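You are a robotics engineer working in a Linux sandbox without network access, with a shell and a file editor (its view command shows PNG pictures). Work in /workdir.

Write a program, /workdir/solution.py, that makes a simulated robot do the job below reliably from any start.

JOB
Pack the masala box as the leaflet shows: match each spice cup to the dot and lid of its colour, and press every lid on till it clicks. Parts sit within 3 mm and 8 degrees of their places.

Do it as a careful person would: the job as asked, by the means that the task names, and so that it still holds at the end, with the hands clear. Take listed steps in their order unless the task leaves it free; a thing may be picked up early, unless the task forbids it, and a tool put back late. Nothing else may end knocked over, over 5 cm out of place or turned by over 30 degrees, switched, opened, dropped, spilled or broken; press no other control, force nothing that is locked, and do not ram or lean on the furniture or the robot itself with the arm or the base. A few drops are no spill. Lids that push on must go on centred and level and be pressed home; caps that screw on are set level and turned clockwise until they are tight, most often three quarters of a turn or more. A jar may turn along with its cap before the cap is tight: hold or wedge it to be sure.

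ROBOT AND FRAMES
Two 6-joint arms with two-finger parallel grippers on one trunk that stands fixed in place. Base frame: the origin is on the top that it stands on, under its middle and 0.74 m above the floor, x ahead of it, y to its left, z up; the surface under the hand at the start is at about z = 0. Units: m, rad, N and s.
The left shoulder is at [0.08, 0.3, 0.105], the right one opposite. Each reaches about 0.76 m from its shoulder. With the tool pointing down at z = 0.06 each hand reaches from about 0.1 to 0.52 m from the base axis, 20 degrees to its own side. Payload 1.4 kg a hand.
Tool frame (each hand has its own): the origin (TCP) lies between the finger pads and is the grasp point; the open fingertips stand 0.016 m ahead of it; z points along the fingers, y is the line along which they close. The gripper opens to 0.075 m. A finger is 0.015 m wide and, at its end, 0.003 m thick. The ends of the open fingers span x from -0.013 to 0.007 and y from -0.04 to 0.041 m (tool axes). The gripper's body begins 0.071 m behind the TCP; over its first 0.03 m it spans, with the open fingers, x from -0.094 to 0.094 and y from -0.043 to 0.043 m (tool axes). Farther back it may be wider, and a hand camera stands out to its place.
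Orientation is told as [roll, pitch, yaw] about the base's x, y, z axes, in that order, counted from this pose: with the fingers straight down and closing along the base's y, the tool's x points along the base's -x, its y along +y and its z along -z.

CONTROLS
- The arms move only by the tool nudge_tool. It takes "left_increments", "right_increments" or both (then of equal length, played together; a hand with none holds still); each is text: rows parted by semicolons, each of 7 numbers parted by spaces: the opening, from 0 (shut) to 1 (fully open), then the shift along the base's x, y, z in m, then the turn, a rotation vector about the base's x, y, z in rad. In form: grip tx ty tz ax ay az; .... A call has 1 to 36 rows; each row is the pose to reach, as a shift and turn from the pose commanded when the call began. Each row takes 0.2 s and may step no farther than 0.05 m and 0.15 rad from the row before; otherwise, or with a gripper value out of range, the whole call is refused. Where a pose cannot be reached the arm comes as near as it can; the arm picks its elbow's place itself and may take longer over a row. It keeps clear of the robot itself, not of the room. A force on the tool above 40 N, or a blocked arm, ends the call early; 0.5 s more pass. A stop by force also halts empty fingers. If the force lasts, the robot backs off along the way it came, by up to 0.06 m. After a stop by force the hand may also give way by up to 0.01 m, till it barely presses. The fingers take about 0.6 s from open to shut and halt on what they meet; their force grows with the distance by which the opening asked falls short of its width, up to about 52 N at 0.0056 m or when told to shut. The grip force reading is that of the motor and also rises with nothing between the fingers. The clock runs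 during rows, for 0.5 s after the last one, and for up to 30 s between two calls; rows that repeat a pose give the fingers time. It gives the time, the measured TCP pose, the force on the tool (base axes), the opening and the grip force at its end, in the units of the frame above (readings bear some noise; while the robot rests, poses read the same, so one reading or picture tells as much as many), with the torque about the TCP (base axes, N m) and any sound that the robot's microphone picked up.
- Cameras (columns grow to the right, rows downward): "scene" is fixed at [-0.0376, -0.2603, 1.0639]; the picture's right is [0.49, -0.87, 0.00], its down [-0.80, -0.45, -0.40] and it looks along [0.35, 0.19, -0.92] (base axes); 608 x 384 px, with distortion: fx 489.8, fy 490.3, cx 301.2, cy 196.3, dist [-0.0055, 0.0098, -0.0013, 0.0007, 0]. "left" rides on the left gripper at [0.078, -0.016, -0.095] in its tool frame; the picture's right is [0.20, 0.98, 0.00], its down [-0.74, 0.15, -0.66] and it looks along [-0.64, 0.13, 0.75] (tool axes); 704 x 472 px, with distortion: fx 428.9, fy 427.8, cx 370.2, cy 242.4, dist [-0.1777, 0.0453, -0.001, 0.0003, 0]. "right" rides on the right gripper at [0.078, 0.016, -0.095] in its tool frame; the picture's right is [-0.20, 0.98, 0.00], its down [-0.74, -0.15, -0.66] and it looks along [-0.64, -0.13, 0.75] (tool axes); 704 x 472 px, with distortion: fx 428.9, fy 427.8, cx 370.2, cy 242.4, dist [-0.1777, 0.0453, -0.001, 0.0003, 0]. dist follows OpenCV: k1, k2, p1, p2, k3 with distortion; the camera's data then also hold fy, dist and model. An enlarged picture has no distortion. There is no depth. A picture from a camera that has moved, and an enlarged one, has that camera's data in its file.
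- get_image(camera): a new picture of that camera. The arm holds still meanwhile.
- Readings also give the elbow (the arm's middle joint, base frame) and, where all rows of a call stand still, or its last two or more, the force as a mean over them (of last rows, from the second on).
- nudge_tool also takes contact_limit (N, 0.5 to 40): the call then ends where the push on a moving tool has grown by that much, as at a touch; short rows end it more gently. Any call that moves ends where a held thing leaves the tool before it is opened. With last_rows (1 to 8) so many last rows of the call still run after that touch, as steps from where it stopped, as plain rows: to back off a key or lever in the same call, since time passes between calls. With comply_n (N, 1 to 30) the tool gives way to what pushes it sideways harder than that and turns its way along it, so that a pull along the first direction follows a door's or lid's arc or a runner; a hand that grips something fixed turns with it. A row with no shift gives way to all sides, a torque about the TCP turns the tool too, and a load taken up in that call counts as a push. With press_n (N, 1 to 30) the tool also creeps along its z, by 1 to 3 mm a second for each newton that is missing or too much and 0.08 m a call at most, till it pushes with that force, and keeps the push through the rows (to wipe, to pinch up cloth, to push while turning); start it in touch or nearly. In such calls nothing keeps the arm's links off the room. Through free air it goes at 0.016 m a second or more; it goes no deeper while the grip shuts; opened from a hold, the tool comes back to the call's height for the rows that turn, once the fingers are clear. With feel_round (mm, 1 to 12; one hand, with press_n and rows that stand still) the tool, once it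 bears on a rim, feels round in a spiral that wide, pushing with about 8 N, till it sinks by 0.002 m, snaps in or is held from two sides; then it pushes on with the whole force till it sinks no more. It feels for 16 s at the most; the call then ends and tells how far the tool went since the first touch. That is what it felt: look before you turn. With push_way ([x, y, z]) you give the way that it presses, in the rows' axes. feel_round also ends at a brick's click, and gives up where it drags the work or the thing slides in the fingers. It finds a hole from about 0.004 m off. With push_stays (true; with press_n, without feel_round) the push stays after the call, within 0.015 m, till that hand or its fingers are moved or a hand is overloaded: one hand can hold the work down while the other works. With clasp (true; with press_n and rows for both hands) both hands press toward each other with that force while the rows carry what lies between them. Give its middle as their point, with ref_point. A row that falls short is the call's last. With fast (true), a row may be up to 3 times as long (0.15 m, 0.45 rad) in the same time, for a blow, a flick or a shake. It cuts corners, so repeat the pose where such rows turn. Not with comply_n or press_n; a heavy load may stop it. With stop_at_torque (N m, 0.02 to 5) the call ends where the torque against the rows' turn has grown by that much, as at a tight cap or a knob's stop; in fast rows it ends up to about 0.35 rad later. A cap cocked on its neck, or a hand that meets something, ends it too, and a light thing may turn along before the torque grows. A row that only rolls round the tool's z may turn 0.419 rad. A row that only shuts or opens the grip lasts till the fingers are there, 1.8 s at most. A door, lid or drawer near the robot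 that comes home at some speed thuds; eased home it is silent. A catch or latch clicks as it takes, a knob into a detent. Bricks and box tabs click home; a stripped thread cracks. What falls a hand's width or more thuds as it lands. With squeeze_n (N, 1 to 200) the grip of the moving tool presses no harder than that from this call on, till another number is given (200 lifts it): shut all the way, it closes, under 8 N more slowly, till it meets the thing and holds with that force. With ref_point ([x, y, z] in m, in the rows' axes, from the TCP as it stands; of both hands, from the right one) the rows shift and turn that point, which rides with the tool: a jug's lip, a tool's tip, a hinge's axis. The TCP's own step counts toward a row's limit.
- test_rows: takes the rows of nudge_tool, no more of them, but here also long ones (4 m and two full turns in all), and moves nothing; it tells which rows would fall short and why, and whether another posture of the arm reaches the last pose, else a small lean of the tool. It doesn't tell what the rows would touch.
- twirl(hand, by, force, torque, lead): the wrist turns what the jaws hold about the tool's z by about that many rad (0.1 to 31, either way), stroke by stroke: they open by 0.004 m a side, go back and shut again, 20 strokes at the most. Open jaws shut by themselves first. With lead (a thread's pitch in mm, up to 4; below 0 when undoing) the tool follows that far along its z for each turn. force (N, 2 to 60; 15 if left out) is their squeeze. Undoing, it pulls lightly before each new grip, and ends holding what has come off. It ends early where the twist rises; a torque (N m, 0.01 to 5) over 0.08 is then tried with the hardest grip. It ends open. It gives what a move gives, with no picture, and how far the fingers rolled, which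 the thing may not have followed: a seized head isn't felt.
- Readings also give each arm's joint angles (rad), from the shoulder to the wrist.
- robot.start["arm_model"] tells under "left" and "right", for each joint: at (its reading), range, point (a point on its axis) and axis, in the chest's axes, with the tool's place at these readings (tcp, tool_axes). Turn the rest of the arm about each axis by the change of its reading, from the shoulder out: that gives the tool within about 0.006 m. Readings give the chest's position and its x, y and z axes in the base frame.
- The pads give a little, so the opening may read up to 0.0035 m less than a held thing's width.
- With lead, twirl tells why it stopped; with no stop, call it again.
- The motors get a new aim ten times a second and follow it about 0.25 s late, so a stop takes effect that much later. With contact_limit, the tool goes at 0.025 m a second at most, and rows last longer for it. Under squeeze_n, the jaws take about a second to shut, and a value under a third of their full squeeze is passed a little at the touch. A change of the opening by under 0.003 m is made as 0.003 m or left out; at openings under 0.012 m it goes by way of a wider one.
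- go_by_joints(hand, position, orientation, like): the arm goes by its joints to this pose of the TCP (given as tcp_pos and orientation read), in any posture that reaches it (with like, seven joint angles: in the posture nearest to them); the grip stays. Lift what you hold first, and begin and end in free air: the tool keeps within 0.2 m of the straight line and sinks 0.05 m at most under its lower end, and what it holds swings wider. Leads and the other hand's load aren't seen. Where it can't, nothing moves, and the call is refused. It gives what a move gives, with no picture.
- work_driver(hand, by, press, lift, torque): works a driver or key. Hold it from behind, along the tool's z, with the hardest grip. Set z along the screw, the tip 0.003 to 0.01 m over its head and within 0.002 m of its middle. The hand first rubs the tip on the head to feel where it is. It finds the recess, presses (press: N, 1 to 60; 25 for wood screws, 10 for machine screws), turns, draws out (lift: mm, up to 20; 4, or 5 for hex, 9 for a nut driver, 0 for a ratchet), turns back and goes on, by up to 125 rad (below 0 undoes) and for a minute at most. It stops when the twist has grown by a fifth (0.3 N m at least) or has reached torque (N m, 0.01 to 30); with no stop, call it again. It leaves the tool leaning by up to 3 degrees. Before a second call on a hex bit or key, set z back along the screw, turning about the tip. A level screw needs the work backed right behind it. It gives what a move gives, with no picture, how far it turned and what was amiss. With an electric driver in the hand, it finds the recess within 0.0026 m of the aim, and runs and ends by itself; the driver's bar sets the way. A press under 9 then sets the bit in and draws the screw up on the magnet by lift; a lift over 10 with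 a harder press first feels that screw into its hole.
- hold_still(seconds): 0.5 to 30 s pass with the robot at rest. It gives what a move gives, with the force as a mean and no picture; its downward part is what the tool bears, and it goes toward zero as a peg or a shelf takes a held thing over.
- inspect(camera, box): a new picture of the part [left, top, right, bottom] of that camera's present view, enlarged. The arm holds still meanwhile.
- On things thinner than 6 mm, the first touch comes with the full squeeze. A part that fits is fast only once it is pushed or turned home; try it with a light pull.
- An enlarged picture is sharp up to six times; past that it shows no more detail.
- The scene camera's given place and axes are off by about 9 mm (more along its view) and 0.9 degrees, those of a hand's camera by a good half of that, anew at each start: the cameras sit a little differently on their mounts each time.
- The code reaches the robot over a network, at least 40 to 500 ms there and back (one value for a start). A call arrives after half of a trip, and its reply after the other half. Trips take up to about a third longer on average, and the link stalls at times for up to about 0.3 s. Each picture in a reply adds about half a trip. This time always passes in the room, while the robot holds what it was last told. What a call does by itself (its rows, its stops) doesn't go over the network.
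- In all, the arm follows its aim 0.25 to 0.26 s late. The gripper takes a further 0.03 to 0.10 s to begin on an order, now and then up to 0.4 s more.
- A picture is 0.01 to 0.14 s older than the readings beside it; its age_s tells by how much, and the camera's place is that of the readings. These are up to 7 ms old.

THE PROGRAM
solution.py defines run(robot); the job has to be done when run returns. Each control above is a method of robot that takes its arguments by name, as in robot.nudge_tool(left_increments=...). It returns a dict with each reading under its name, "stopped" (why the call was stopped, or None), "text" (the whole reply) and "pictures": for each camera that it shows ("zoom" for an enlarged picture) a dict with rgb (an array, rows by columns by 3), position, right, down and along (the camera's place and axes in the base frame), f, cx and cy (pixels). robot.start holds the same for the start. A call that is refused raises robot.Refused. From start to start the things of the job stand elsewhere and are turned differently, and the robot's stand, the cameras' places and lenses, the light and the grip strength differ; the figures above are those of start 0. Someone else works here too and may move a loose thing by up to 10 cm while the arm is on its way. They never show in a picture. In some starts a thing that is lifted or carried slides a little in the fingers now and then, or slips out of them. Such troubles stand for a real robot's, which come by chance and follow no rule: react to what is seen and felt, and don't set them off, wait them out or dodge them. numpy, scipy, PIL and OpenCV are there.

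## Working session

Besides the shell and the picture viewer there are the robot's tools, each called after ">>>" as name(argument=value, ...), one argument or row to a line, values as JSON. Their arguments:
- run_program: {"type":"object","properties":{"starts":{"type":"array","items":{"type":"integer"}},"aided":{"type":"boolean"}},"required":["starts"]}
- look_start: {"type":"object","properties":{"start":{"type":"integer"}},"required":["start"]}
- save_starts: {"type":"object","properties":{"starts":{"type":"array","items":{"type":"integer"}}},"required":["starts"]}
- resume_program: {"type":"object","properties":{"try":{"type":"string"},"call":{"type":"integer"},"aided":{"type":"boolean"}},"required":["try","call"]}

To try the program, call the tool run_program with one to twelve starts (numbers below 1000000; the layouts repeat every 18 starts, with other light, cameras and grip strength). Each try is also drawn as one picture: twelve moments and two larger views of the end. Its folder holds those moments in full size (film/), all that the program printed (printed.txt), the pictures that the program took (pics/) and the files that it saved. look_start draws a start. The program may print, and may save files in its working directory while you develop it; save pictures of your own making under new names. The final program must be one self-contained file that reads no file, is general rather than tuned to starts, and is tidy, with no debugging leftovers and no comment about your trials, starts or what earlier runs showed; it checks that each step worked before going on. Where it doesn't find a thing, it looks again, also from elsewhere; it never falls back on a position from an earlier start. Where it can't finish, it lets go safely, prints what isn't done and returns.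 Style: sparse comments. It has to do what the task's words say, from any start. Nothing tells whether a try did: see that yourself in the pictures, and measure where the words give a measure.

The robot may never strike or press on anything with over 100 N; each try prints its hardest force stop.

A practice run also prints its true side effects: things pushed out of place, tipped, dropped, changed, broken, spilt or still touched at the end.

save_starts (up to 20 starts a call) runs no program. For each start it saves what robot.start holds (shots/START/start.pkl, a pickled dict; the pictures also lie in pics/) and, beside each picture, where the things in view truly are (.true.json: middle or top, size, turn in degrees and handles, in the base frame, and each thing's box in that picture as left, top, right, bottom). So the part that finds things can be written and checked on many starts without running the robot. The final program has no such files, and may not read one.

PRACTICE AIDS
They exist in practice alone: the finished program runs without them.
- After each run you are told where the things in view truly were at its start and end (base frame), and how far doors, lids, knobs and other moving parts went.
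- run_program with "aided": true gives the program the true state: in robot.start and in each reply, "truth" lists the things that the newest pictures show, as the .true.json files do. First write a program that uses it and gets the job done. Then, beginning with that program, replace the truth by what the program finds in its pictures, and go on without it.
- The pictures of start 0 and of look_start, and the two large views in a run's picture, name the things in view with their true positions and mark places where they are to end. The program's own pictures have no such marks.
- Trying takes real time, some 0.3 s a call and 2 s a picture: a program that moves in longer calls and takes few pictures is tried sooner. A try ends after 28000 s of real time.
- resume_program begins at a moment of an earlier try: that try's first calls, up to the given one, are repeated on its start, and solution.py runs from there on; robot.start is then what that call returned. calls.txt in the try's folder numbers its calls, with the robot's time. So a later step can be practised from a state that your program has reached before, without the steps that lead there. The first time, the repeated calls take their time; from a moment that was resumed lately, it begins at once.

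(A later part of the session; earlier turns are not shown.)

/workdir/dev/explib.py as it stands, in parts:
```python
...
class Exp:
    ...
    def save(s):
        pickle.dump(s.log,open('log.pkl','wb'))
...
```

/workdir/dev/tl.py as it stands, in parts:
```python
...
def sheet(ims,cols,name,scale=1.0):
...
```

>>> run_program(
  starts=[458,459,460,461,462,463,464,465,466,467,468,469],
)

```text
start 458: the program ran to its end; ended at 614 s after 421 calls; force stops 0; side effects: none; picture: runs/042_start458/film.png
truly, at the start (base frame, m): turmeric cup middle [0.495, 0.4, 0.03], turned -90.0 degrees; chilli cup middle [0.4, 0.58, 0.03], turned -90.0 degrees; fennel cup middle [0.495, 0.49, 0.03], turned -90.0 degrees; salt cup middle [0.4, 0.4, 0.03], turned -90.0 degrees; mustard cup middle [0.495, 0.58, 0.03], turned -90.0 degrees; cumin cup middle [0.203, 0.509, 0.025], turned 76.0 degrees; coriander cup middle [0.407, 0.51, 0.03], turned 5.0 degrees; spice spoon middle [0.271, -0.13, 0.059], turned -90.0 degrees; spice cup lid middle [0.249, 0.291, 0.025], turned 49.0 degrees; spice cup lid middle [0.313, 0.478, 0.025], turned -172.0 degrees; spice cup lid middle [0.265, 0.05, 0.025], turned -90.0 degrees; spice cup lid middle [0.228, -0.029, 0.025], turned 1.0 degrees; spice cup lid middle [0.273, 0.151, 0.025], turned 83.0 degrees; spice cup lid middle [0.313, 0.588, 0.025], turned -98.0 degrees; spice cup lid middle [0.207, 0.398, 0.021], turned 80.0 degrees; masala box lid middle [0.448, -0.119, 0.042], turned 6.0 degrees
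truly, at the end (base frame, m): turmeric cup middle [0.432, 0.229, 0.034], turned -112.0 degrees; chilli cup middle [0.432, 0.166, 0.034], turned 131.0 degrees; fennel cup middle [0.486, 0.197, 0.034], turned -124.0 degrees; salt cup middle [0.487, 0.26, 0.034], turned -59.0 degrees; mustard cup middle [0.432, 0.292, 0.034], turned 168.0 degrees; cumin cup middle [0.378, 0.262, 0.034], turned 43.0 degrees; spice spoon middle [0.432, 0.109, 0.063], turned -89.0 degrees; spice cup lid middle [0.432, 0.229, 0.058], turned 21.0 degrees; spice cup lid middle [0.432, 0.166, 0.058], turned 133.0 degrees; spice cup lid middle [0.486, 0.197, 0.058], turned -50.0 degrees; spice cup lid middle [0.487, 0.26, 0.058], turned 62.0 degrees; spice cup lid middle [0.432, 0.292, 0.058], turned 118.0 degrees; spice cup lid middle [0.378, 0.262, 0.058], turned -154.0 degrees; spice cup lid middle [0.377, 0.199, 0.058], turned 65.0 degrees; masala box lid middle [0.432, 0.23, 0.073], turned 44.0 degrees; ghee pot middle [0.205, -0.625, 0.021], turned -90.0 degrees
 613.9 end cpu 91 pics 95 calls 405 packed 16

start 459: the program ran to its end; ended at 649 s after 460 calls; force stops 0; side effects: none; picture: runs/042_start459/film.png
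truly, at the start (base frame, m): turmeric cup middle [0.445, 0.15, 0.03], turned -90.0 degrees; chilli cup middle [0.35, 0.33, 0.03], turned -90.0 degrees; fennel cup middle [0.468, 0.241, 0.03], turned 73.0 degrees; salt cup middle [0.363, 0.202, 0.03], turned 140.0 degrees; mustard cup middle [0.445, 0.33, 0.03], turned -90.0 degrees; cumin cup middle [0.255, 0.15, 0.03], turned -90.0 degrees; coriander cup middle [0.193, 0.358, 0.03], turned -86.0 degrees; spice spoon middle [0.221, -0.38, 0.059], turned -90.0 degrees; spice cup lid middle [0.215, -0.02, 0.025], turned -90.0 degrees; spice cup lid middle [0.225, 0.223, 0.025], turned 1.0 degrees; spice cup lid middle [0.189, -0.21, 0.025], turned -83.0 degrees; spice cup lid middle [0.208, -0.307, 0.025], turned -48.0 degrees; spice cup lid middle [0.232, -0.126, 0.025], turned 5.0 degrees; spice cup lid middle [0.267, 0.327, 0.025], turned 0.0 degrees; spice cup lid middle [0.178, 0.149, 0.025], turned -175.0 degrees; masala box lid middle [0.449, -0.371, 0.039], turned -179.0 degrees
truly, at the end (base frame, m): turmeric cup middle [0.381, -0.021, 0.034], turned -126.0 degrees; chilli cup middle [0.381, -0.084, 0.034], turned -177.0 degrees; fennel cup middle [0.435, -0.051, 0.034], turned 67.0 degrees; salt cup middle [0.435, 0.011, 0.034], turned -171.0 degrees; mustard cup middle [0.381, 0.043, 0.034], turned -163.0 degrees; cumin cup middle [0.326, 0.011, 0.034], turned -60.0 degrees; coriander cup middle [0.327, -0.052, 0.034], turned -144.0 degrees; spice spoon middle [0.382, -0.141, 0.063], turned -90.0 degrees; spice cup lid middle [0.381, -0.021, 0.058], turned -72.0 degrees; spice cup lid middle [0.381, -0.084, 0.058], turned -53.0 degrees; spice cup lid middle [0.435, -0.051, 0.058], turned -55.0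 degrees; spice cup lid middle [0.435, 0.011, 0.058], turned 73.0 degrees; spice cup lid middle [0.381, 0.043, 0.058], turned 34.0 degrees; spice cup lid middle [0.326, 0.011, 0.058], turned -54.0 degrees; spice cup lid middle [0.327, -0.052, 0.058], turned 154.0 degrees; masala box lid middle [0.381, -0.02, 0.073], turned -128.0 degrees
 649.0 end cpu 96 pics 100 calls 444 packed 16

start 460: the program ran to its end; ended at 679 s after 489 calls; force stops 0; side effects: none; picture: runs/042_start460/film.png
truly, at the start (base frame, m): turmeric cup middle [0.505, 0.017, 0.03], turned 8.0 degrees; chilli cup middle [0.206, 0.113, 0.026], turned -101.0 degrees; fennel cup middle [0.479, 0.122, 0.03], turned 81.0 degrees; salt cup middle [0.4, 0.0, 0.03], turned -90.0 degrees; mustard cup middle [0.514, 0.209, 0.03], turned 149.0 degrees; cumin cup middle [0.236, 0.008, 0.03], turned -42.0 degrees; coriander cup middle [0.377, 0.171, 0.03], turned 35.0 degrees; spice cup lid middle [0.265, -0.17, 0.025], turned -90.0 degrees; spice cup lid middle [0.37, 0.073, 0.025], turned 9.0 degrees; spice cup lid middle [0.258, -0.368, 0.025], turned 0.0 degrees; spice cup lid middle [0.276, -0.456, 0.025], turned -46.0 degrees; spice cup lid middle [0.265, -0.26, 0.025], turned -90.0 degrees; spice cup lid middle [0.245, 0.243, 0.021], turned 98.0 degrees; spice cup lid middle [0.325, -0.017, 0.025], turned 98.0 degrees; masala box lid middle [0.451, -0.535, 0.041], turned 175.0 degrees; masala box middle [0.43, -0.184, 0.032], turned -90.0 degrees
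truly, at the end (base frame, m): turmeric cup middle [0.432, -0.17, 0.034], turned -8.0 degrees; chilli cup middle [0.432, -0.233, 0.034], turned -64.0 degrees; fennel cup middle [0.486, -0.201, 0.034], turned -19.0 degrees; salt cup middle [0.487, -0.14, 0.034], turned -89.0 degrees; mustard cup middle [0.432, -0.108, 0.034], turned 83.0 degrees; cumin cup middle [0.378, -0.139, 0.034], turned -106.0 degrees; coriander cup middle [0.377, -0.202, 0.034], turned -52.0 degrees; spice spoon middle [0.432, -0.292, 0.063], turned -90.0 degrees; spice cup lid middle [0.432, -0.17, 0.058], turned -102.0 degrees; spice cup lid middle [0.432, -0.233, 0.058], turned -32.0 degrees; spice cup lid middle [0.486, -0.201, 0.058], turned 29.0 degrees; spice cup lid middle [0.487, -0.139, 0.058], turned 1.0 degrees; spice cup lid middle [0.432, -0.108, 0.058], turned -74.0 degrees; spice cup lid middle [0.378, -0.139, 0.058], turned 89.0 degrees; spice cup lid middle [0.377, -0.202, 0.058], turned 70.0 degrees; masala box lid middle [0.431, -0.17, 0.073], turned -135.0 degrees
 678.7 end cpu 114 pics 110 calls 471 packed 16

start 461: the program ran to its end; ended at 609 s after 436 calls; force stops 0; side effects: none; picture: runs/042_start461/film.png
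truly, at the start (base frame, m): turmeric cup middle [0.495, 0.0, 0.03], turned -90.0 degrees; chilli cup middle [0.397, 0.227, 0.03], turned 17.0 degrees; fennel cup middle [0.484, 0.094, 0.03], turned -180.0 degrees; salt cup middle [0.4, 0.0, 0.03], turned -90.0 degrees; mustard cup middle [0.521, 0.19, 0.03], turned -159.0 degrees; cumin cup middle [0.305, 0.0, 0.03], turned -90.0 degrees; coriander cup middle [0.403, 0.076, 0.03], turned -97.0 degrees; spice cup lid middle [0.259, -0.13, 0.025], turned 52.0 degrees; spice cup lid middle [0.29, 0.122, 0.025], turned -118.0 degrees; spice cup lid middle [0.32, -0.352, 0.025], turned 178.0 degrees; spice cup lid middle [0.229, -0.31, 0.025], turned 90.0 degrees; spice cup lid middle [0.224, 0.224, 0.021], turned 48.0 degrees; spice cup lid middle [0.209, -0.017, 0.022], turned 115.0 degrees; masala box lid middle [0.45, -0.548, 0.041], turned -158.0 degrees; masala box middle [0.43, -0.184, 0.032], turned -90.0 degrees; spice parts board middle [0.38, -0.17, 0.017], turned -90.0 degrees
truly, at the end (base frame, m): turmeric cup middle [0.431, -0.169, 0.034], turned -105.0 degrees; chilli cup middle [0.431, -0.232, 0.034], turned -35.0 degrees; fennel cup middle [0.486, -0.2, 0.034], turned 130.0 degrees; salt cup middle [0.486, -0.138, 0.034], turned -92.0 degrees; mustard cup middle [0.432, -0.106, 0.034], turned 137.0 degrees; cumin cup middle [0.377, -0.139, 0.034], turned -144.0 degrees; coriander cup middle [0.377, -0.202, 0.034], turned -137.0 degrees; spice spoon middle [0.433, -0.291, 0.063], turned -90.0 degrees; spice cup lid middle [0.431, -0.169, 0.058], turned 30.0 degrees; spice cup lid middle [0.431, -0.232, 0.058], turned -170.0 degrees; spice cup lid middle [0.486, -0.2, 0.058], turned -158.0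 degrees; spice cup lid middle [0.486, -0.138, 0.058], turned -20.0 degrees; spice cup lid middle [0.432, -0.106, 0.058], turned 151.0 degrees; spice cup lid middle [0.377, -0.139, 0.058], turned 71.0 degrees; spice cup lid middle [0.377, -0.202, 0.058], turned 72.0 degrees; masala box lid middle [0.431, -0.17, 0.073], turned -106.0 degrees
 608.7 end cpu 101 pics 99 calls 419 packed 16

start 462: the program ran to its end; ended at 810 s after 450 calls; force stops 0; side effects: none; picture: runs/042_start462/film.png
truly, at the start (base frame, m): turmeric cup middle [0.495, 0.0, 0.03], turned -90.0 degrees; chilli cup middle [0.422, 0.171, 0.03], turned 161.0 degrees; fennel cup middle [0.505, 0.123, 0.03], turned -10.0 degrees; salt cup middle [0.405, -0.013, 0.03], turned -141.0 degrees; mustard cup middle [0.516, 0.246, 0.025], turned 116.0 degrees; cumin cup middle [0.305, 0.0, 0.03], turned -90.0 degrees; coriander cup middle [0.425, 0.094, 0.03], turned 91.0 degrees; spice cup lid middle [0.235, -0.18, 0.025], turned 1.0 degrees; spice cup lid middle [0.229, 0.105, 0.025], turned 101.0 degrees; spice cup lid middle [0.265, -0.35, 0.025], turned -90.0 degrees; spice cup lid middle [0.249, -0.435, 0.025], turned 114.0 degrees; spice cup lid middle [0.221, -0.27, 0.025], turned 115.0 degrees; spice cup lid middle [0.289, 0.224, 0.025], turned -167.0 degrees; spice cup lid middle [0.208, -0.098, 0.022], turned -103.0 degrees; masala box lid middle [0.427, -0.531, 0.042], turned 80.0 degrees; masala box middle [0.43, -0.184, 0.032], turned -90.0 degrees
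truly, at the end (base frame, m): turmeric cup middle [0.432, -0.17, 0.034], turned -105.0 degrees; chilli cup middle [0.431, -0.234, 0.034], turned 115.0 degrees; salt cup middle [0.487, -0.139, 0.034], turned -139.0 degrees; mustard cup middle [0.432, -0.107, 0.034], turned 86.0 degrees; cumin cup middle [0.377, -0.137, 0.034], turned -145.0 degrees; coriander cup middle [0.376, -0.2, 0.034], turned 70.0 degrees; spice spoon middle [0.431, -0.29, 0.063], turned -90.0 degrees; spice cup lid middle [0.432, -0.17, 0.058], turned -16.0 degrees; spice cup lid middle [0.431, -0.234, 0.058], turned 44.0 degrees; spice cup lid middle [0.486, -0.202, 0.058], turned -61.0 degrees; spice cup lid middle [0.487, -0.139, 0.058], turned 161.0 degrees; spice cup lid middle [0.432, -0.107, 0.058], turned 165.0 degrees; spice cup lid middle [0.377, -0.137, 0.058], turned 144.0 degrees; spice cup lid middle [0.376, -0.2, 0.058], turned -119.0 degrees; masala box lid middle [0.431, -0.17, 0.073], turned 132.0 degrees; spice parts board middle [0.38, -0.17, 0.017], turned -90.0 degrees
 810.1 end cpu 111 pics 107 calls 431 packed 16

start 463: the program ran to its end; ended at 699 s after 489 calls; force stops 0; side effects: none; picture: runs/042_start463/film.png
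truly, at the start (base frame, m): turmeric cup middle [0.495, 0.0, 0.03], turned -90.0 degrees; chilli cup middle [0.364, 0.169, 0.03], turned 25.0 degrees; fennel cup middle [0.495, 0.09, 0.03], turned -90.0 degrees; salt cup middle [0.414, -0.02, 0.03], turned -139.0 degrees; mustard cup middle [0.449, 0.177, 0.03], turned -75.0 degrees; cumin cup middle [0.235, 0.016, 0.03], turned 11.0 degrees; coriander cup middle [0.235, 0.145, 0.03], turned 32.0 degrees; spice spoon middle [0.271, -0.53, 0.059], turned -90.0 degrees; spice cup lid middle [0.265, -0.17, 0.025], turned -90.0 degrees; spice cup lid middle [0.535, 0.234, 0.02], turned -112.0 degrees; spice cup lid middle [0.265, -0.35, 0.025], turned -90.0 degrees; spice cup lid middle [0.307, -0.43, 0.025], turned 172.0 degrees; spice cup lid middle [0.287, -0.265, 0.025], turned 91.0 degrees; spice cup lid middle [0.236, 0.242, 0.02], turned -100.0 degrees; masala box lid middle [0.468, -0.523, 0.041], turned -95.0 degrees; masala box middle [0.43, -0.184, 0.032], turned -90.0 degrees
truly, at the end (base frame, m): turmeric cup middle [0.432, -0.171, 0.034], turned -105.0 degrees; chilli cup middle [0.431, -0.233, 0.034], turned 26.0 degrees; fennel cup middle [0.486, -0.202, 0.034], turned -140.0 degrees; salt cup middle [0.486, -0.14, 0.034], turned -145.0 degrees; mustard cup middle [0.432, -0.107, 0.034], turned -135.0 degrees; cumin cup middle [0.377, -0.139, 0.034], turned -49.0 degrees; coriander cup middle [0.377, -0.201, 0.034], turned -8.0 degrees; spice spoon middle [0.431, -0.291, 0.063], turned -90.0 degrees; spice cup lid middle [0.432, -0.171, 0.058], turned -103.0 degrees; spice cup lid middle [0.431, -0.233, 0.058], turned 159.0 degrees; spice cup lid middle [0.486, -0.202, 0.058], turned -63.0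 degrees; spice cup lid middle [0.486, -0.14, 0.058], turned -140.0 degrees; spice cup lid middle [0.432, -0.107, 0.058], turned 109.0 degrees; spice cup lid middle [0.377, -0.139, 0.058], turned -102.0 degrees; spice cup lid middle [0.377, -0.201, 0.058], turned -54.0 degrees; masala box lid middle [0.431, -0.17, 0.073], turned -48.0 degrees
 168.2 #78 MISHAP ('cup', 'red') it slipped out of the fingers
 699.1 end cpu 125 pics 110 calls 471 packed 16

start 464: the program ran to its end; ended at 695 s after 449 calls; force stops 0; side effects: none; picture: runs/042_start464/film.png
truly, at the start (base frame, m): turmeric cup middle [0.495, 0.1, 0.03], turned -90.0 degrees; chilli cup middle [0.343, 0.27, 0.03], turned 80.0 degrees; fennel cup middle [0.521, 0.226, 0.03], turned -4.0 degrees; salt cup middle [0.4, 0.1, 0.03], turned -90.0 degrees; mustard cup middle [0.502, 0.345, 0.026], turned 44.0 degrees; cumin cup middle [0.326, 0.173, 0.03], turned -111.0 degrees; coriander cup middle [0.4, 0.19, 0.03], turned -90.0 degrees; spice spoon middle [0.271, -0.43, 0.059], turned -90.0 degrees; spice cup lid middle [0.237, -0.072, 0.025], turned -163.0 degrees; spice cup lid middle [0.237, 0.184, 0.025], turned -85.0 degrees; spice cup lid middle [0.265, -0.25, 0.025], turned -90.0 degrees; spice cup lid middle [0.224, -0.345, 0.025], turned 52.0 degrees; spice cup lid middle [0.247, -0.164, 0.025], turned 13.0 degrees; spice cup lid middle [0.207, 0.321, 0.02], turned 100.0 degrees; spice cup lid middle [0.321, 0.083, 0.025], turned -104.0 degrees; masala box lid middle [0.449, -0.456, 0.04], turned -168.0 degrees
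truly, at the end (base frame, m): turmeric cup middle [0.431, -0.069, 0.034], turned -113.0 degrees; chilli cup middle [0.432, -0.132, 0.034], turned 24.0 degrees; fennel cup middle [0.485, -0.101, 0.034], turned -135.0 degrees; cumin cup middle [0.377, -0.037, 0.034], turned -95.0 degrees; coriander cup middle [0.376, -0.1, 0.034], turned -177.0 degrees; spice spoon middle [0.432, -0.191, 0.063], turned -88.0 degrees; spice cup lid middle [0.431, -0.069, 0.058], turned 175.0 degrees; spice cup lid middle [0.432, -0.132, 0.058], turned -129.0 degrees; spice cup lid middle [0.485, -0.101, 0.058], turned -80.0 degrees; spice cup lid middle [0.486, -0.038, 0.058], turned 129.0 degrees; spice cup lid middle [0.432, -0.006, 0.058], turned 40.0 degrees; spice cup lid middle [0.377, -0.037, 0.058], turned -118.0 degrees; spice cup lid middle [0.376, -0.1, 0.058], turned -131.0 degrees; masala box lid middle [0.431, -0.07, 0.073], turned -115.0 degrees
 695.4 end cpu 101 pics 103 calls 432 packed 16

start 465: the program ran to its end; ended at 769 s after 491 calls; force stops 0; side effects: none; picture: runs/042_start465/film.png
truly, at the start (base frame, m): turmeric cup middle [0.482, 0.011, 0.03], turned 138.0 degrees; chilli cup middle [0.332, 0.015, 0.03], turned -93.0 degrees; fennel cup middle [0.475, 0.156, 0.03], turned 154.0 degrees; salt cup middle [0.4, 0.0, 0.03], turned -90.0 degrees; mustard cup middle [0.21, 0.123, 0.027], turned 5.0 degrees; cumin cup middle [0.257, -0.003, 0.03], turned -80.0 degrees; coriander cup middle [0.4, 0.09, 0.03], turned -90.0 degrees; spice spoon middle [0.271, -0.53, 0.059], turned -90.0 degrees; spice cup lid middle [0.309, 0.111, 0.025], turned 131.0 degrees; spice cup lid middle [0.367, -0.357, 0.025], turned -73.0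 degrees; spice cup lid middle [0.227, -0.464, 0.025], turned -29.0 degrees; spice cup lid middle [0.265, -0.26, 0.025], turned -90.0 degrees; spice cup lid middle [0.244, 0.238, 0.022], turned -158.0 degrees; spice cup lid middle [0.25, -0.09, 0.025], turned 111.0 degrees; masala box lid middle [0.432, -0.538, 0.042], turned -5.0 degrees; masala box middle [0.43, -0.184, 0.032], turned -90.0 degrees
truly, at the end (base frame, m): turmeric cup middle [0.431, -0.169, 0.034], turned 121.0 degrees; chilli cup middle [0.431, -0.232, 0.034], turned -51.0 degrees; cumin cup middle [0.377, -0.137, 0.034], turned -139.0 degrees; coriander cup middle [0.377, -0.201, 0.034], turned -164.0 degrees; spice cup lid middle [0.431, -0.169, 0.058], turned -102.0 degrees; spice cup lid middle [0.431, -0.232, 0.058], turned 82.0 degrees; spice cup lid middle [0.485, -0.201, 0.058], turned -50.0 degrees; spice cup lid middle [0.486, -0.138, 0.058], turned -16.0 degrees; spice cup lid middle [0.432, -0.107, 0.058], turned -75.0 degrees; spice cup lid middle [0.377, -0.137, 0.058], turned 115.0 degrees; spice cup lid middle [0.377, -0.201, 0.058], turned 80.0 degrees; masala box lid middle [0.431, -0.17, 0.073], turned 47.0 degrees; spice parts board middle [0.38, -0.17, 0.017], turned -90.0 degrees; masala box middle [0.431, -0.184, 0.032], turned -90.0 degrees
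 585.3 #351 MISHAP ('lid', 'blue') the robot is in its own way
 769.0 end cpu 118 pics 112 calls 471 packed 16

start 466: the program ran to its end; ended at 748 s after 426 calls; force stops 0; side effects: none; picture: runs/042_start466/film.png
truly, at the start (base frame, m): turmeric cup middle [0.495, 0.1, 0.03], turned -90.0 degrees; chilli cup middle [0.41, 0.302, 0.03], turned 26.0 degrees; fennel cup middle [0.549, 0.2, 0.027], turned 63.0 degrees; salt cup middle [0.417, 0.097, 0.03], turned -179.0 degrees; mustard cup middle [0.535, 0.323, 0.03], turned -80.0 degrees; cumin cup middle [0.305, 0.1, 0.03], turned -90.0 degrees; coriander cup middle [0.413, 0.201, 0.03], turned 43.0 degrees; spice spoon middle [0.271, -0.43, 0.059], turned -90.0 degrees; spice cup lid middle [0.246, -0.143, 0.025], turned 114.0 degrees; spice cup lid middle [0.21, 0.158, 0.022], turned 77.0 degrees; spice cup lid middle [0.214, -0.238, 0.024], turned -98.0 degrees; spice cup lid middle [0.303, -0.27, 0.025], turned 163.0 degrees; spice cup lid middle [0.215, -0.457, 0.021], turned -160.0 degrees; spice cup lid middle [0.287, 0.264, 0.025], turned -178.0 degrees; spice cup lid middle [0.229, 0.043, 0.025], turned 168.0 degrees; masala box lid middle [0.464, -0.417, 0.041], turned 177.0 degrees
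truly, at the end (base frame, m): turmeric cup middle [0.432, -0.069, 0.034], turned -110.0 degrees; chilli cup middle [0.432, -0.133, 0.034], turned -35.0 degrees; fennel cup middle [0.486, -0.102, 0.034], turned -93.0 degrees; salt cup middle [0.487, -0.039, 0.034], turned -176.0 degrees; mustard cup middle [0.431, -0.006, 0.034], turned -156.0 degrees; cumin cup middle [0.378, -0.038, 0.034], turned -60.0 degrees; coriander cup middle [0.377, -0.101, 0.034], turned -43.0 degrees; spice spoon middle [0.431, -0.191, 0.063], turned -90.0 degrees; spice cup lid middle [0.432, -0.069, 0.058], turned 104.0 degrees; spice cup lid middle [0.432, -0.133, 0.058], turned 28.0 degrees; spice cup lid middle [0.486, -0.102, 0.058], turned 46.0 degrees; spice cup lid middle [0.487, -0.039, 0.058], turned -174.0 degrees; spice cup lid middle [0.431, -0.006, 0.058], turned -90.0 degrees; spice cup lid middle [0.378, -0.038, 0.058], turned 144.0 degrees; spice cup lid middle [0.377, -0.101, 0.058], turned 137.0 degrees; masala box lid middle [0.431, -0.07, 0.073], turned -134.0 degrees
 748.2 end cpu 97 pics 100 calls 409 packed 16

start 467: the program ran to its end; ended at 605 s after 442 calls; force stops 0; side effects: none; picture: runs/042_start467/film.png
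truly, at the start (base frame, m): turmeric cup middle [0.495, 0.1, 0.03], turned -90.0 degrees; chilli cup middle [0.37, 0.315, 0.03], turned -77.0 degrees; fennel cup middle [0.503, 0.201, 0.03], turned 110.0 degrees; salt cup middle [0.412, 0.121, 0.03], turned -173.0 degrees; mustard cup middle [0.419, 0.221, 0.03], turned -82.0 degrees; cumin cup middle [0.305, 0.1, 0.03], turned -90.0 degrees; coriander cup middle [0.328, 0.188, 0.03], turned 7.0 degrees; spice spoon middle [0.271, -0.43, 0.059], turned -90.0 degrees; spice cup lid middle [0.208, 0.003, 0.022], turned 85.0 degrees; spice cup lid middle [0.221, 0.189, 0.025], turned -108.0 degrees; spice cup lid middle [0.395, -0.265, 0.025], turned -162.0 degrees; spice cup lid middle [0.265, -0.34, 0.025], turned -90.0 degrees; spice cup lid middle [0.287, -0.256, 0.025], turned 157.0 degrees; spice cup lid middle [0.284, 0.32, 0.025], turned -82.0 degrees; spice cup lid middle [0.269, -0.159, 0.025], turned 53.0 degrees; masala box lid middle [0.448, -0.438, 0.041], turned -5.0 degrees
truly, at the end (base frame, m): turmeric cup middle [0.431, -0.068, 0.034], turned -112.0 degrees; chilli cup middle [0.432, -0.132, 0.034], turned -146.0 degrees; fennel cup middle [0.486, -0.1, 0.034], turned -33.0 degrees; salt cup middle [0.486, -0.037, 0.034], turned -172.0 degrees; mustard cup middle [0.431, -0.005, 0.034], turned -141.0 degrees; cumin cup middle [0.378, -0.038, 0.034], turned -59.0 degrees; coriander cup middle [0.377, -0.1, 0.034], turned -22.0 degrees; spice spoon middle [0.431, -0.191, 0.063], turned -89.0 degrees; spice cup lid middle [0.431, -0.068, 0.058], turned 51.0 degrees; spice cup lid middle [0.432, -0.132, 0.058], turned -153.0 degrees; spice cup lid middle [0.486, -0.1, 0.058], turned -143.0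 degrees; spice cup lid middle [0.486, -0.037, 0.058], turned -27.0 degrees; spice cup lid middle [0.431, -0.005, 0.058], turned -176.0 degrees; spice cup lid middle [0.378, -0.038, 0.058], turned -137.0 degrees; spice cup lid middle [0.377, -0.1, 0.058], turned 49.0 degrees; masala box lid middle [0.431, -0.069, 0.073], turned 49.0 degrees
 604.6 end cpu 104 pics 101 calls 425 packed 16

start 468: the program ran to its end; ended at 858 s after 489 calls; force stops 0; side effects: none; picture: runs/042_start468/film.png
truly, at the start (base frame, m): turmeric cup middle [0.495, 0.119, 0.03], turned -111.0 degrees; chilli cup middle [0.354, 0.342, 0.026], turned 5.0 degrees; fennel cup middle [0.303, 0.238, 0.03], turned 50.0 degrees; salt cup middle [0.402, 0.075, 0.03], turned 14.0 degrees; mustard cup middle [0.534, 0.294, 0.03], turned -78.0 degrees; cumin cup middle [0.486, 0.22, 0.03], turned 98.0 degrees; coriander cup middle [0.205, 0.335, 0.025], turned 128.0 degrees; spice cup lid middle [0.265, -0.07, 0.025], turned -90.0 degrees; spice cup lid middle [0.223, 0.141, 0.025], turned -78.0 degrees; spice cup lid middle [0.26, -0.21, 0.025], turned -131.0 degrees; spice cup lid middle [0.32, 0.093, 0.025], turned -172.0 degrees; spice cup lid middle [0.214, 0.237, 0.024], turned 101.0 degrees; spice cup lid middle [0.265, 0.018, 0.025], turned -90.0 degrees; masala box lid middle [0.428, -0.35, 0.042], turned -90.0 degrees; masala box middle [0.43, -0.084, 0.032], turned -90.0 degrees; spice parts board middle [0.38, -0.07, 0.017], turned -90.0 degrees
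truly, at the end (base frame, m): turmeric cup middle [0.432, -0.069, 0.034], turned -134.0 degrees; chilli cup middle [0.431, -0.133, 0.034], turned -111.0 degrees; fennel cup middle [0.486, -0.101, 0.034], turned -88.0 degrees; salt cup middle [0.486, -0.038, 0.034], turned 28.0 degrees; mustard cup middle [0.431, -0.006, 0.034], turned -149.0 degrees; cumin cup middle [0.375, -0.038, 0.034], turned 102.0 degrees; coriander cup middle [0.376, -0.1, 0.034], turned 64.0 degrees; spice spoon middle [0.432, -0.191, 0.063], turned -89.0 degrees; spice cup lid middle [0.432, -0.069, 0.058], turned -108.0 degrees; spice cup lid middle [0.431, -0.133, 0.058], turned -123.0 degrees; spice cup lid middle [0.486, -0.101, 0.058], turned -128.0 degrees; spice cup lid middle [0.486, -0.038, 0.058], turned -158.0 degrees; spice cup lid middle [0.431, -0.006, 0.058], turned 169.0 degrees; spice cup lid middle [0.375, -0.038, 0.058], turned 157.0 degrees; spice cup lid middle [0.376, -0.1, 0.058], turned -115.0 degrees; masala box lid middle [0.431, -0.07, 0.073], turned -49.0 degrees
 267.8 #127 MISHAP ('cup', 'white') it slipped out of the fingers
 412.1 #215 MISHAP ('cup', 'orange') it slipped out of the fingers
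 858.1 end cpu 113 pics 113 calls 469 packed 16

start 469: the program ran to its end; ended at 628 s after 460 calls; force stops 0; side effects: none; picture: runs/042_start469/film.png
truly, at the start (base frame, m): turmeric cup middle [0.495, 0.0, 0.03], turned -90.0 degrees; chilli cup middle [0.4, 0.221, 0.03], turned 170.0 degrees; fennel cup middle [0.495, 0.09, 0.03], turned -90.0 degrees; salt cup middle [0.42, 0.007, 0.03], turned 30.0 degrees; mustard cup middle [0.539, 0.228, 0.03], turned 103.0 degrees; cumin cup middle [0.305, 0.0, 0.03], turned -90.0 degrees; coriander cup middle [0.405, 0.138, 0.03], turned 67.0 degrees; spice spoon middle [0.271, -0.53, 0.059], turned -90.0 degrees; spice cup lid middle [0.215, 0.001, 0.024], turned 61.0 degrees; spice cup lid middle [0.29, 0.09, 0.025], turned -90.0 degrees; spice cup lid middle [0.243, -0.346, 0.025], turned 180.0 degrees; spice cup lid middle [0.267, -0.465, 0.025], turned -90.0 degrees; spice cup lid middle [0.265, -0.26, 0.025], turned -90.0 degrees; spice cup lid middle [0.244, 0.185, 0.025], turned 57.0 degrees; spice cup lid middle [0.277, -0.114, 0.025], turned 31.0 degrees; masala box lid middle [0.428, -0.45, 0.042], turned -90.0 degrees
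truly, at the end (base frame, m): turmeric cup middle [0.432, -0.17, 0.034], turned -105.0 degrees; chilli cup middle [0.432, -0.233, 0.034], turned 123.0 degrees; fennel cup middle [0.486, -0.202, 0.034], turned -137.0 degrees; salt cup middle [0.486, -0.138, 0.034], turned 29.0 degrees; mustard cup middle [0.432, -0.107, 0.034], turned 44.0 degrees; spice spoon middle [0.432, -0.289, 0.063], turned -89.0 degrees; spice cup lid middle [0.432, -0.17, 0.058], turned 19.0 degrees; spice cup lid middle [0.486, -0.202, 0.058], turned -141.0 degrees; spice cup lid middle [0.486, -0.138, 0.058], turned -73.0 degrees; spice cup lid middle [0.432, -0.107, 0.058], turned -75.0 degrees; masala box lid middle [0.431, -0.17, 0.073], turned -49.0 degrees; spice parts board middle [0.38, -0.17, 0.017], turned -90.0 degrees; masala box middle [0.431, -0.184, 0.032], turned -90.0 degrees
 627.5 end cpu 111 pics 103 calls 443 packed 16
```

```bash
cd /workdir && tail -n 2 runs/042_start4*/trace.txt | cut -c1-160; ls runs/042_start465 runs/042_start465/film; grep -c snap runs/042_start4*/trace.txt
```

```text
==> runs/042_start458/trace.txt <==
 610.0 #404 SITS ('spoon', None) q0.47 s0.82 p0.17 [-0.2  0.8 -0. ] tilt [0.1 0.2 0.4]
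 613.9 end cpu 91 pics 95 calls 405 packed 16

==> runs/042_start459/trace.txt <==
 645.6 #443 SITS ('spoon', None) q0.45 s0.83 p0.15 [ 0.   1.8 -0. ] tilt [ 0.   0.4 -0.1]
 649.0 end cpu 96 pics 100 calls 444 packed 16

==> runs/042_start460/trace.txt <==
 676.1 #470 SITS ('spoon', None) q0.43 s0.82 p0.11 [-0.3  0.4 -0. ] tilt [ 0.8 -1.  -0.2]
 678.7 end cpu 114 pics 110 calls 471 packed 16

==> runs/042_start461/trace.txt <==
 606.4 #418 SITS ('spoon', None) q0.46 s0.81 p0.14 [ 2.4 -0.3 -0. ] tilt [-0.6 -0.5  0.1]
 608.7 end cpu 101 pics 99 calls 419 packed 16

==> runs/042_start462/trace.txt <==
 806.8 #430 SITS ('spoon', None) q0.46 s0.82 p0.16 [-0.8  1.  -0. ] tilt [ 0.2 -0.4  0.2]
 810.1 end cpu 111 pics 107 calls 431 packed 16

==> runs/042_start463/trace.txt <==
 696.3 #470 SITS ('spoon', None) q0.46 s0.83 p0.16 [ 0.5  0.6 -0. ] tilt [ 0.4 -1.4  0.4]
 699.1 end cpu 125 pics 110 calls 471 packed 16

==> runs/042_start464/trace.txt <==
 692.2 #431 SITS ('spoon', None) q0.49 s0.82 p0.17 [ 0.7  0.8 -0. ] tilt [ 0.4 -0.7  0.5]
 695.4 end cpu 101 pics 103 calls 432 packed 16

==> runs/042_start465/trace.txt <==
 765.7 #470 SITS ('spoon', None) q0.46 s0.82 p0.14 [ 0.6 -0.2 -0. ] tilt [-0.1 -2.   0.3]
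 769.0 end cpu 118 pics 112 calls 471 packed 16

==> runs/042_start466/trace.txt <==
 744.2 #408 SITS ('spoon', None) q0.46 s0.82 p0.16 [ 1.1 -0.2 -0. ] tilt [0.  0.3 0.2]
 748.2 end cpu 97 pics 100 calls 409 packed 16

==> runs/042_start467/trace.txt <==
 601.6 #424 SITS ('spoon', None) q0.44 s0.81 p0.13 [ 0.5 -0.1 -0. ] tilt [ 0.1 -1.9  0.3]
 604.6 end cpu 104 pics 101 calls 425 packed 16

==> runs/042_start468/trace.txt <==
 854.4 #468 SITS ('spoon', None) q0.47 s0.82 p0.17 [ 0.5  0.2 -0. ] tilt [-0.2 -1.   0.2]
 858.1 end cpu 113 pics 113 calls 469 packed 16

==> runs/042_start469/trace.txt <==
 624.9 #442 SITS ('spoon', None) q0.49 s0.82 p0.20 [-0.   1.2 -0.1] tilt [-2.7 -0.2  0.1]
 627.5 end cpu 111 pics 103 calls 443 packed 16
runs/042_start465:
calls.txt
film
film.png
log.pkl
pics
printed.txt
solution.py
trace.txt

runs/042_start465/film:
00_0s.png
01_19s.png
02_62s.png
03_117s.png
04_149s.png
05_188s.png
06_253s.png
07_314s.png
08_388s.png
09_479s.png
10_627s.png
11_769s.png
runs/042_start458/trace.txt:8
runs/042_start459/trace.txt:8
runs/042_start460/trace.txt:8
runs/042_start461/trace.txt:8
runs/042_start462/trace.txt:8
runs/042_start463/trace.txt:8
runs/042_start464/trace.txt:8
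runs/042_start465/trace.txt:8
runs/042_start466/trace.txt:8
runs/042_start467/trace.txt:8
runs/042_start468/trace.txt:8
runs/042_start469/trace.txt:8
```

View /workdir/runs/042_start465/film.png

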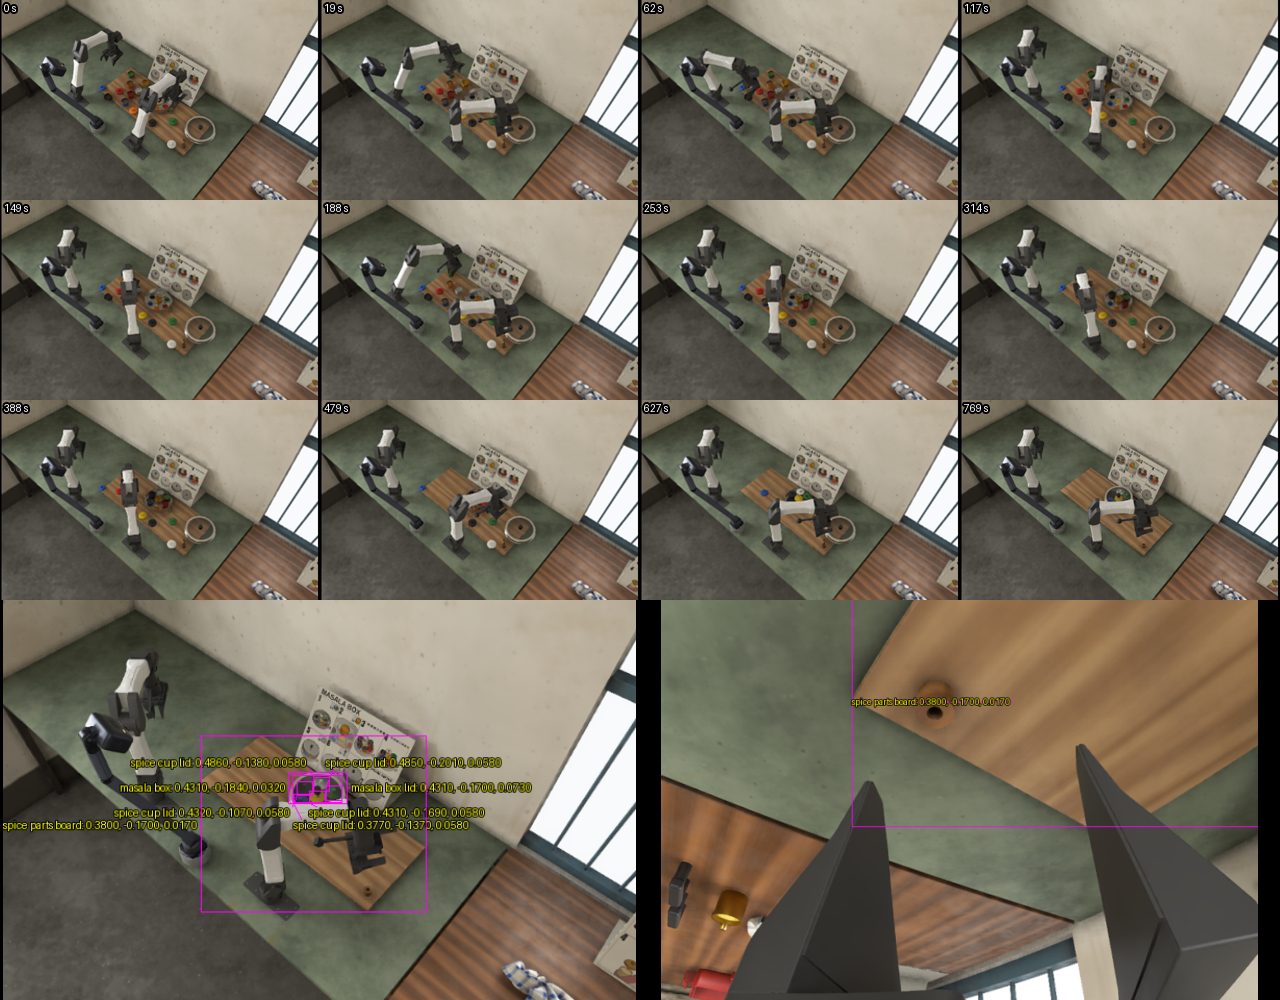

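```bash
cd /workdir && ls runs/042_start465/pics | tail -4; ls runs/042_start469/pics | tail -3; python - <<'E'
from PIL import Image
import glob
ims=[]
for r in ['465','469']:
    fs=sorted(glob.glob(f'runs/042_start{r}/pics/*.png'))
    ims+= [Image.open(f).convert('RGB').resize((704,472)) for f in fs[-2:]]
S=Image.new('RGB',(1408,944))
for i,m in enumerate(ims): S.paste(m,((i%2)*704,(i//2)*472))
S.save('tmp/sheet.png')
E
```

```text
531_right.json
531_right.png
535_right.json
535_right.png
497_right.png
501_right.json
501_right.png
```

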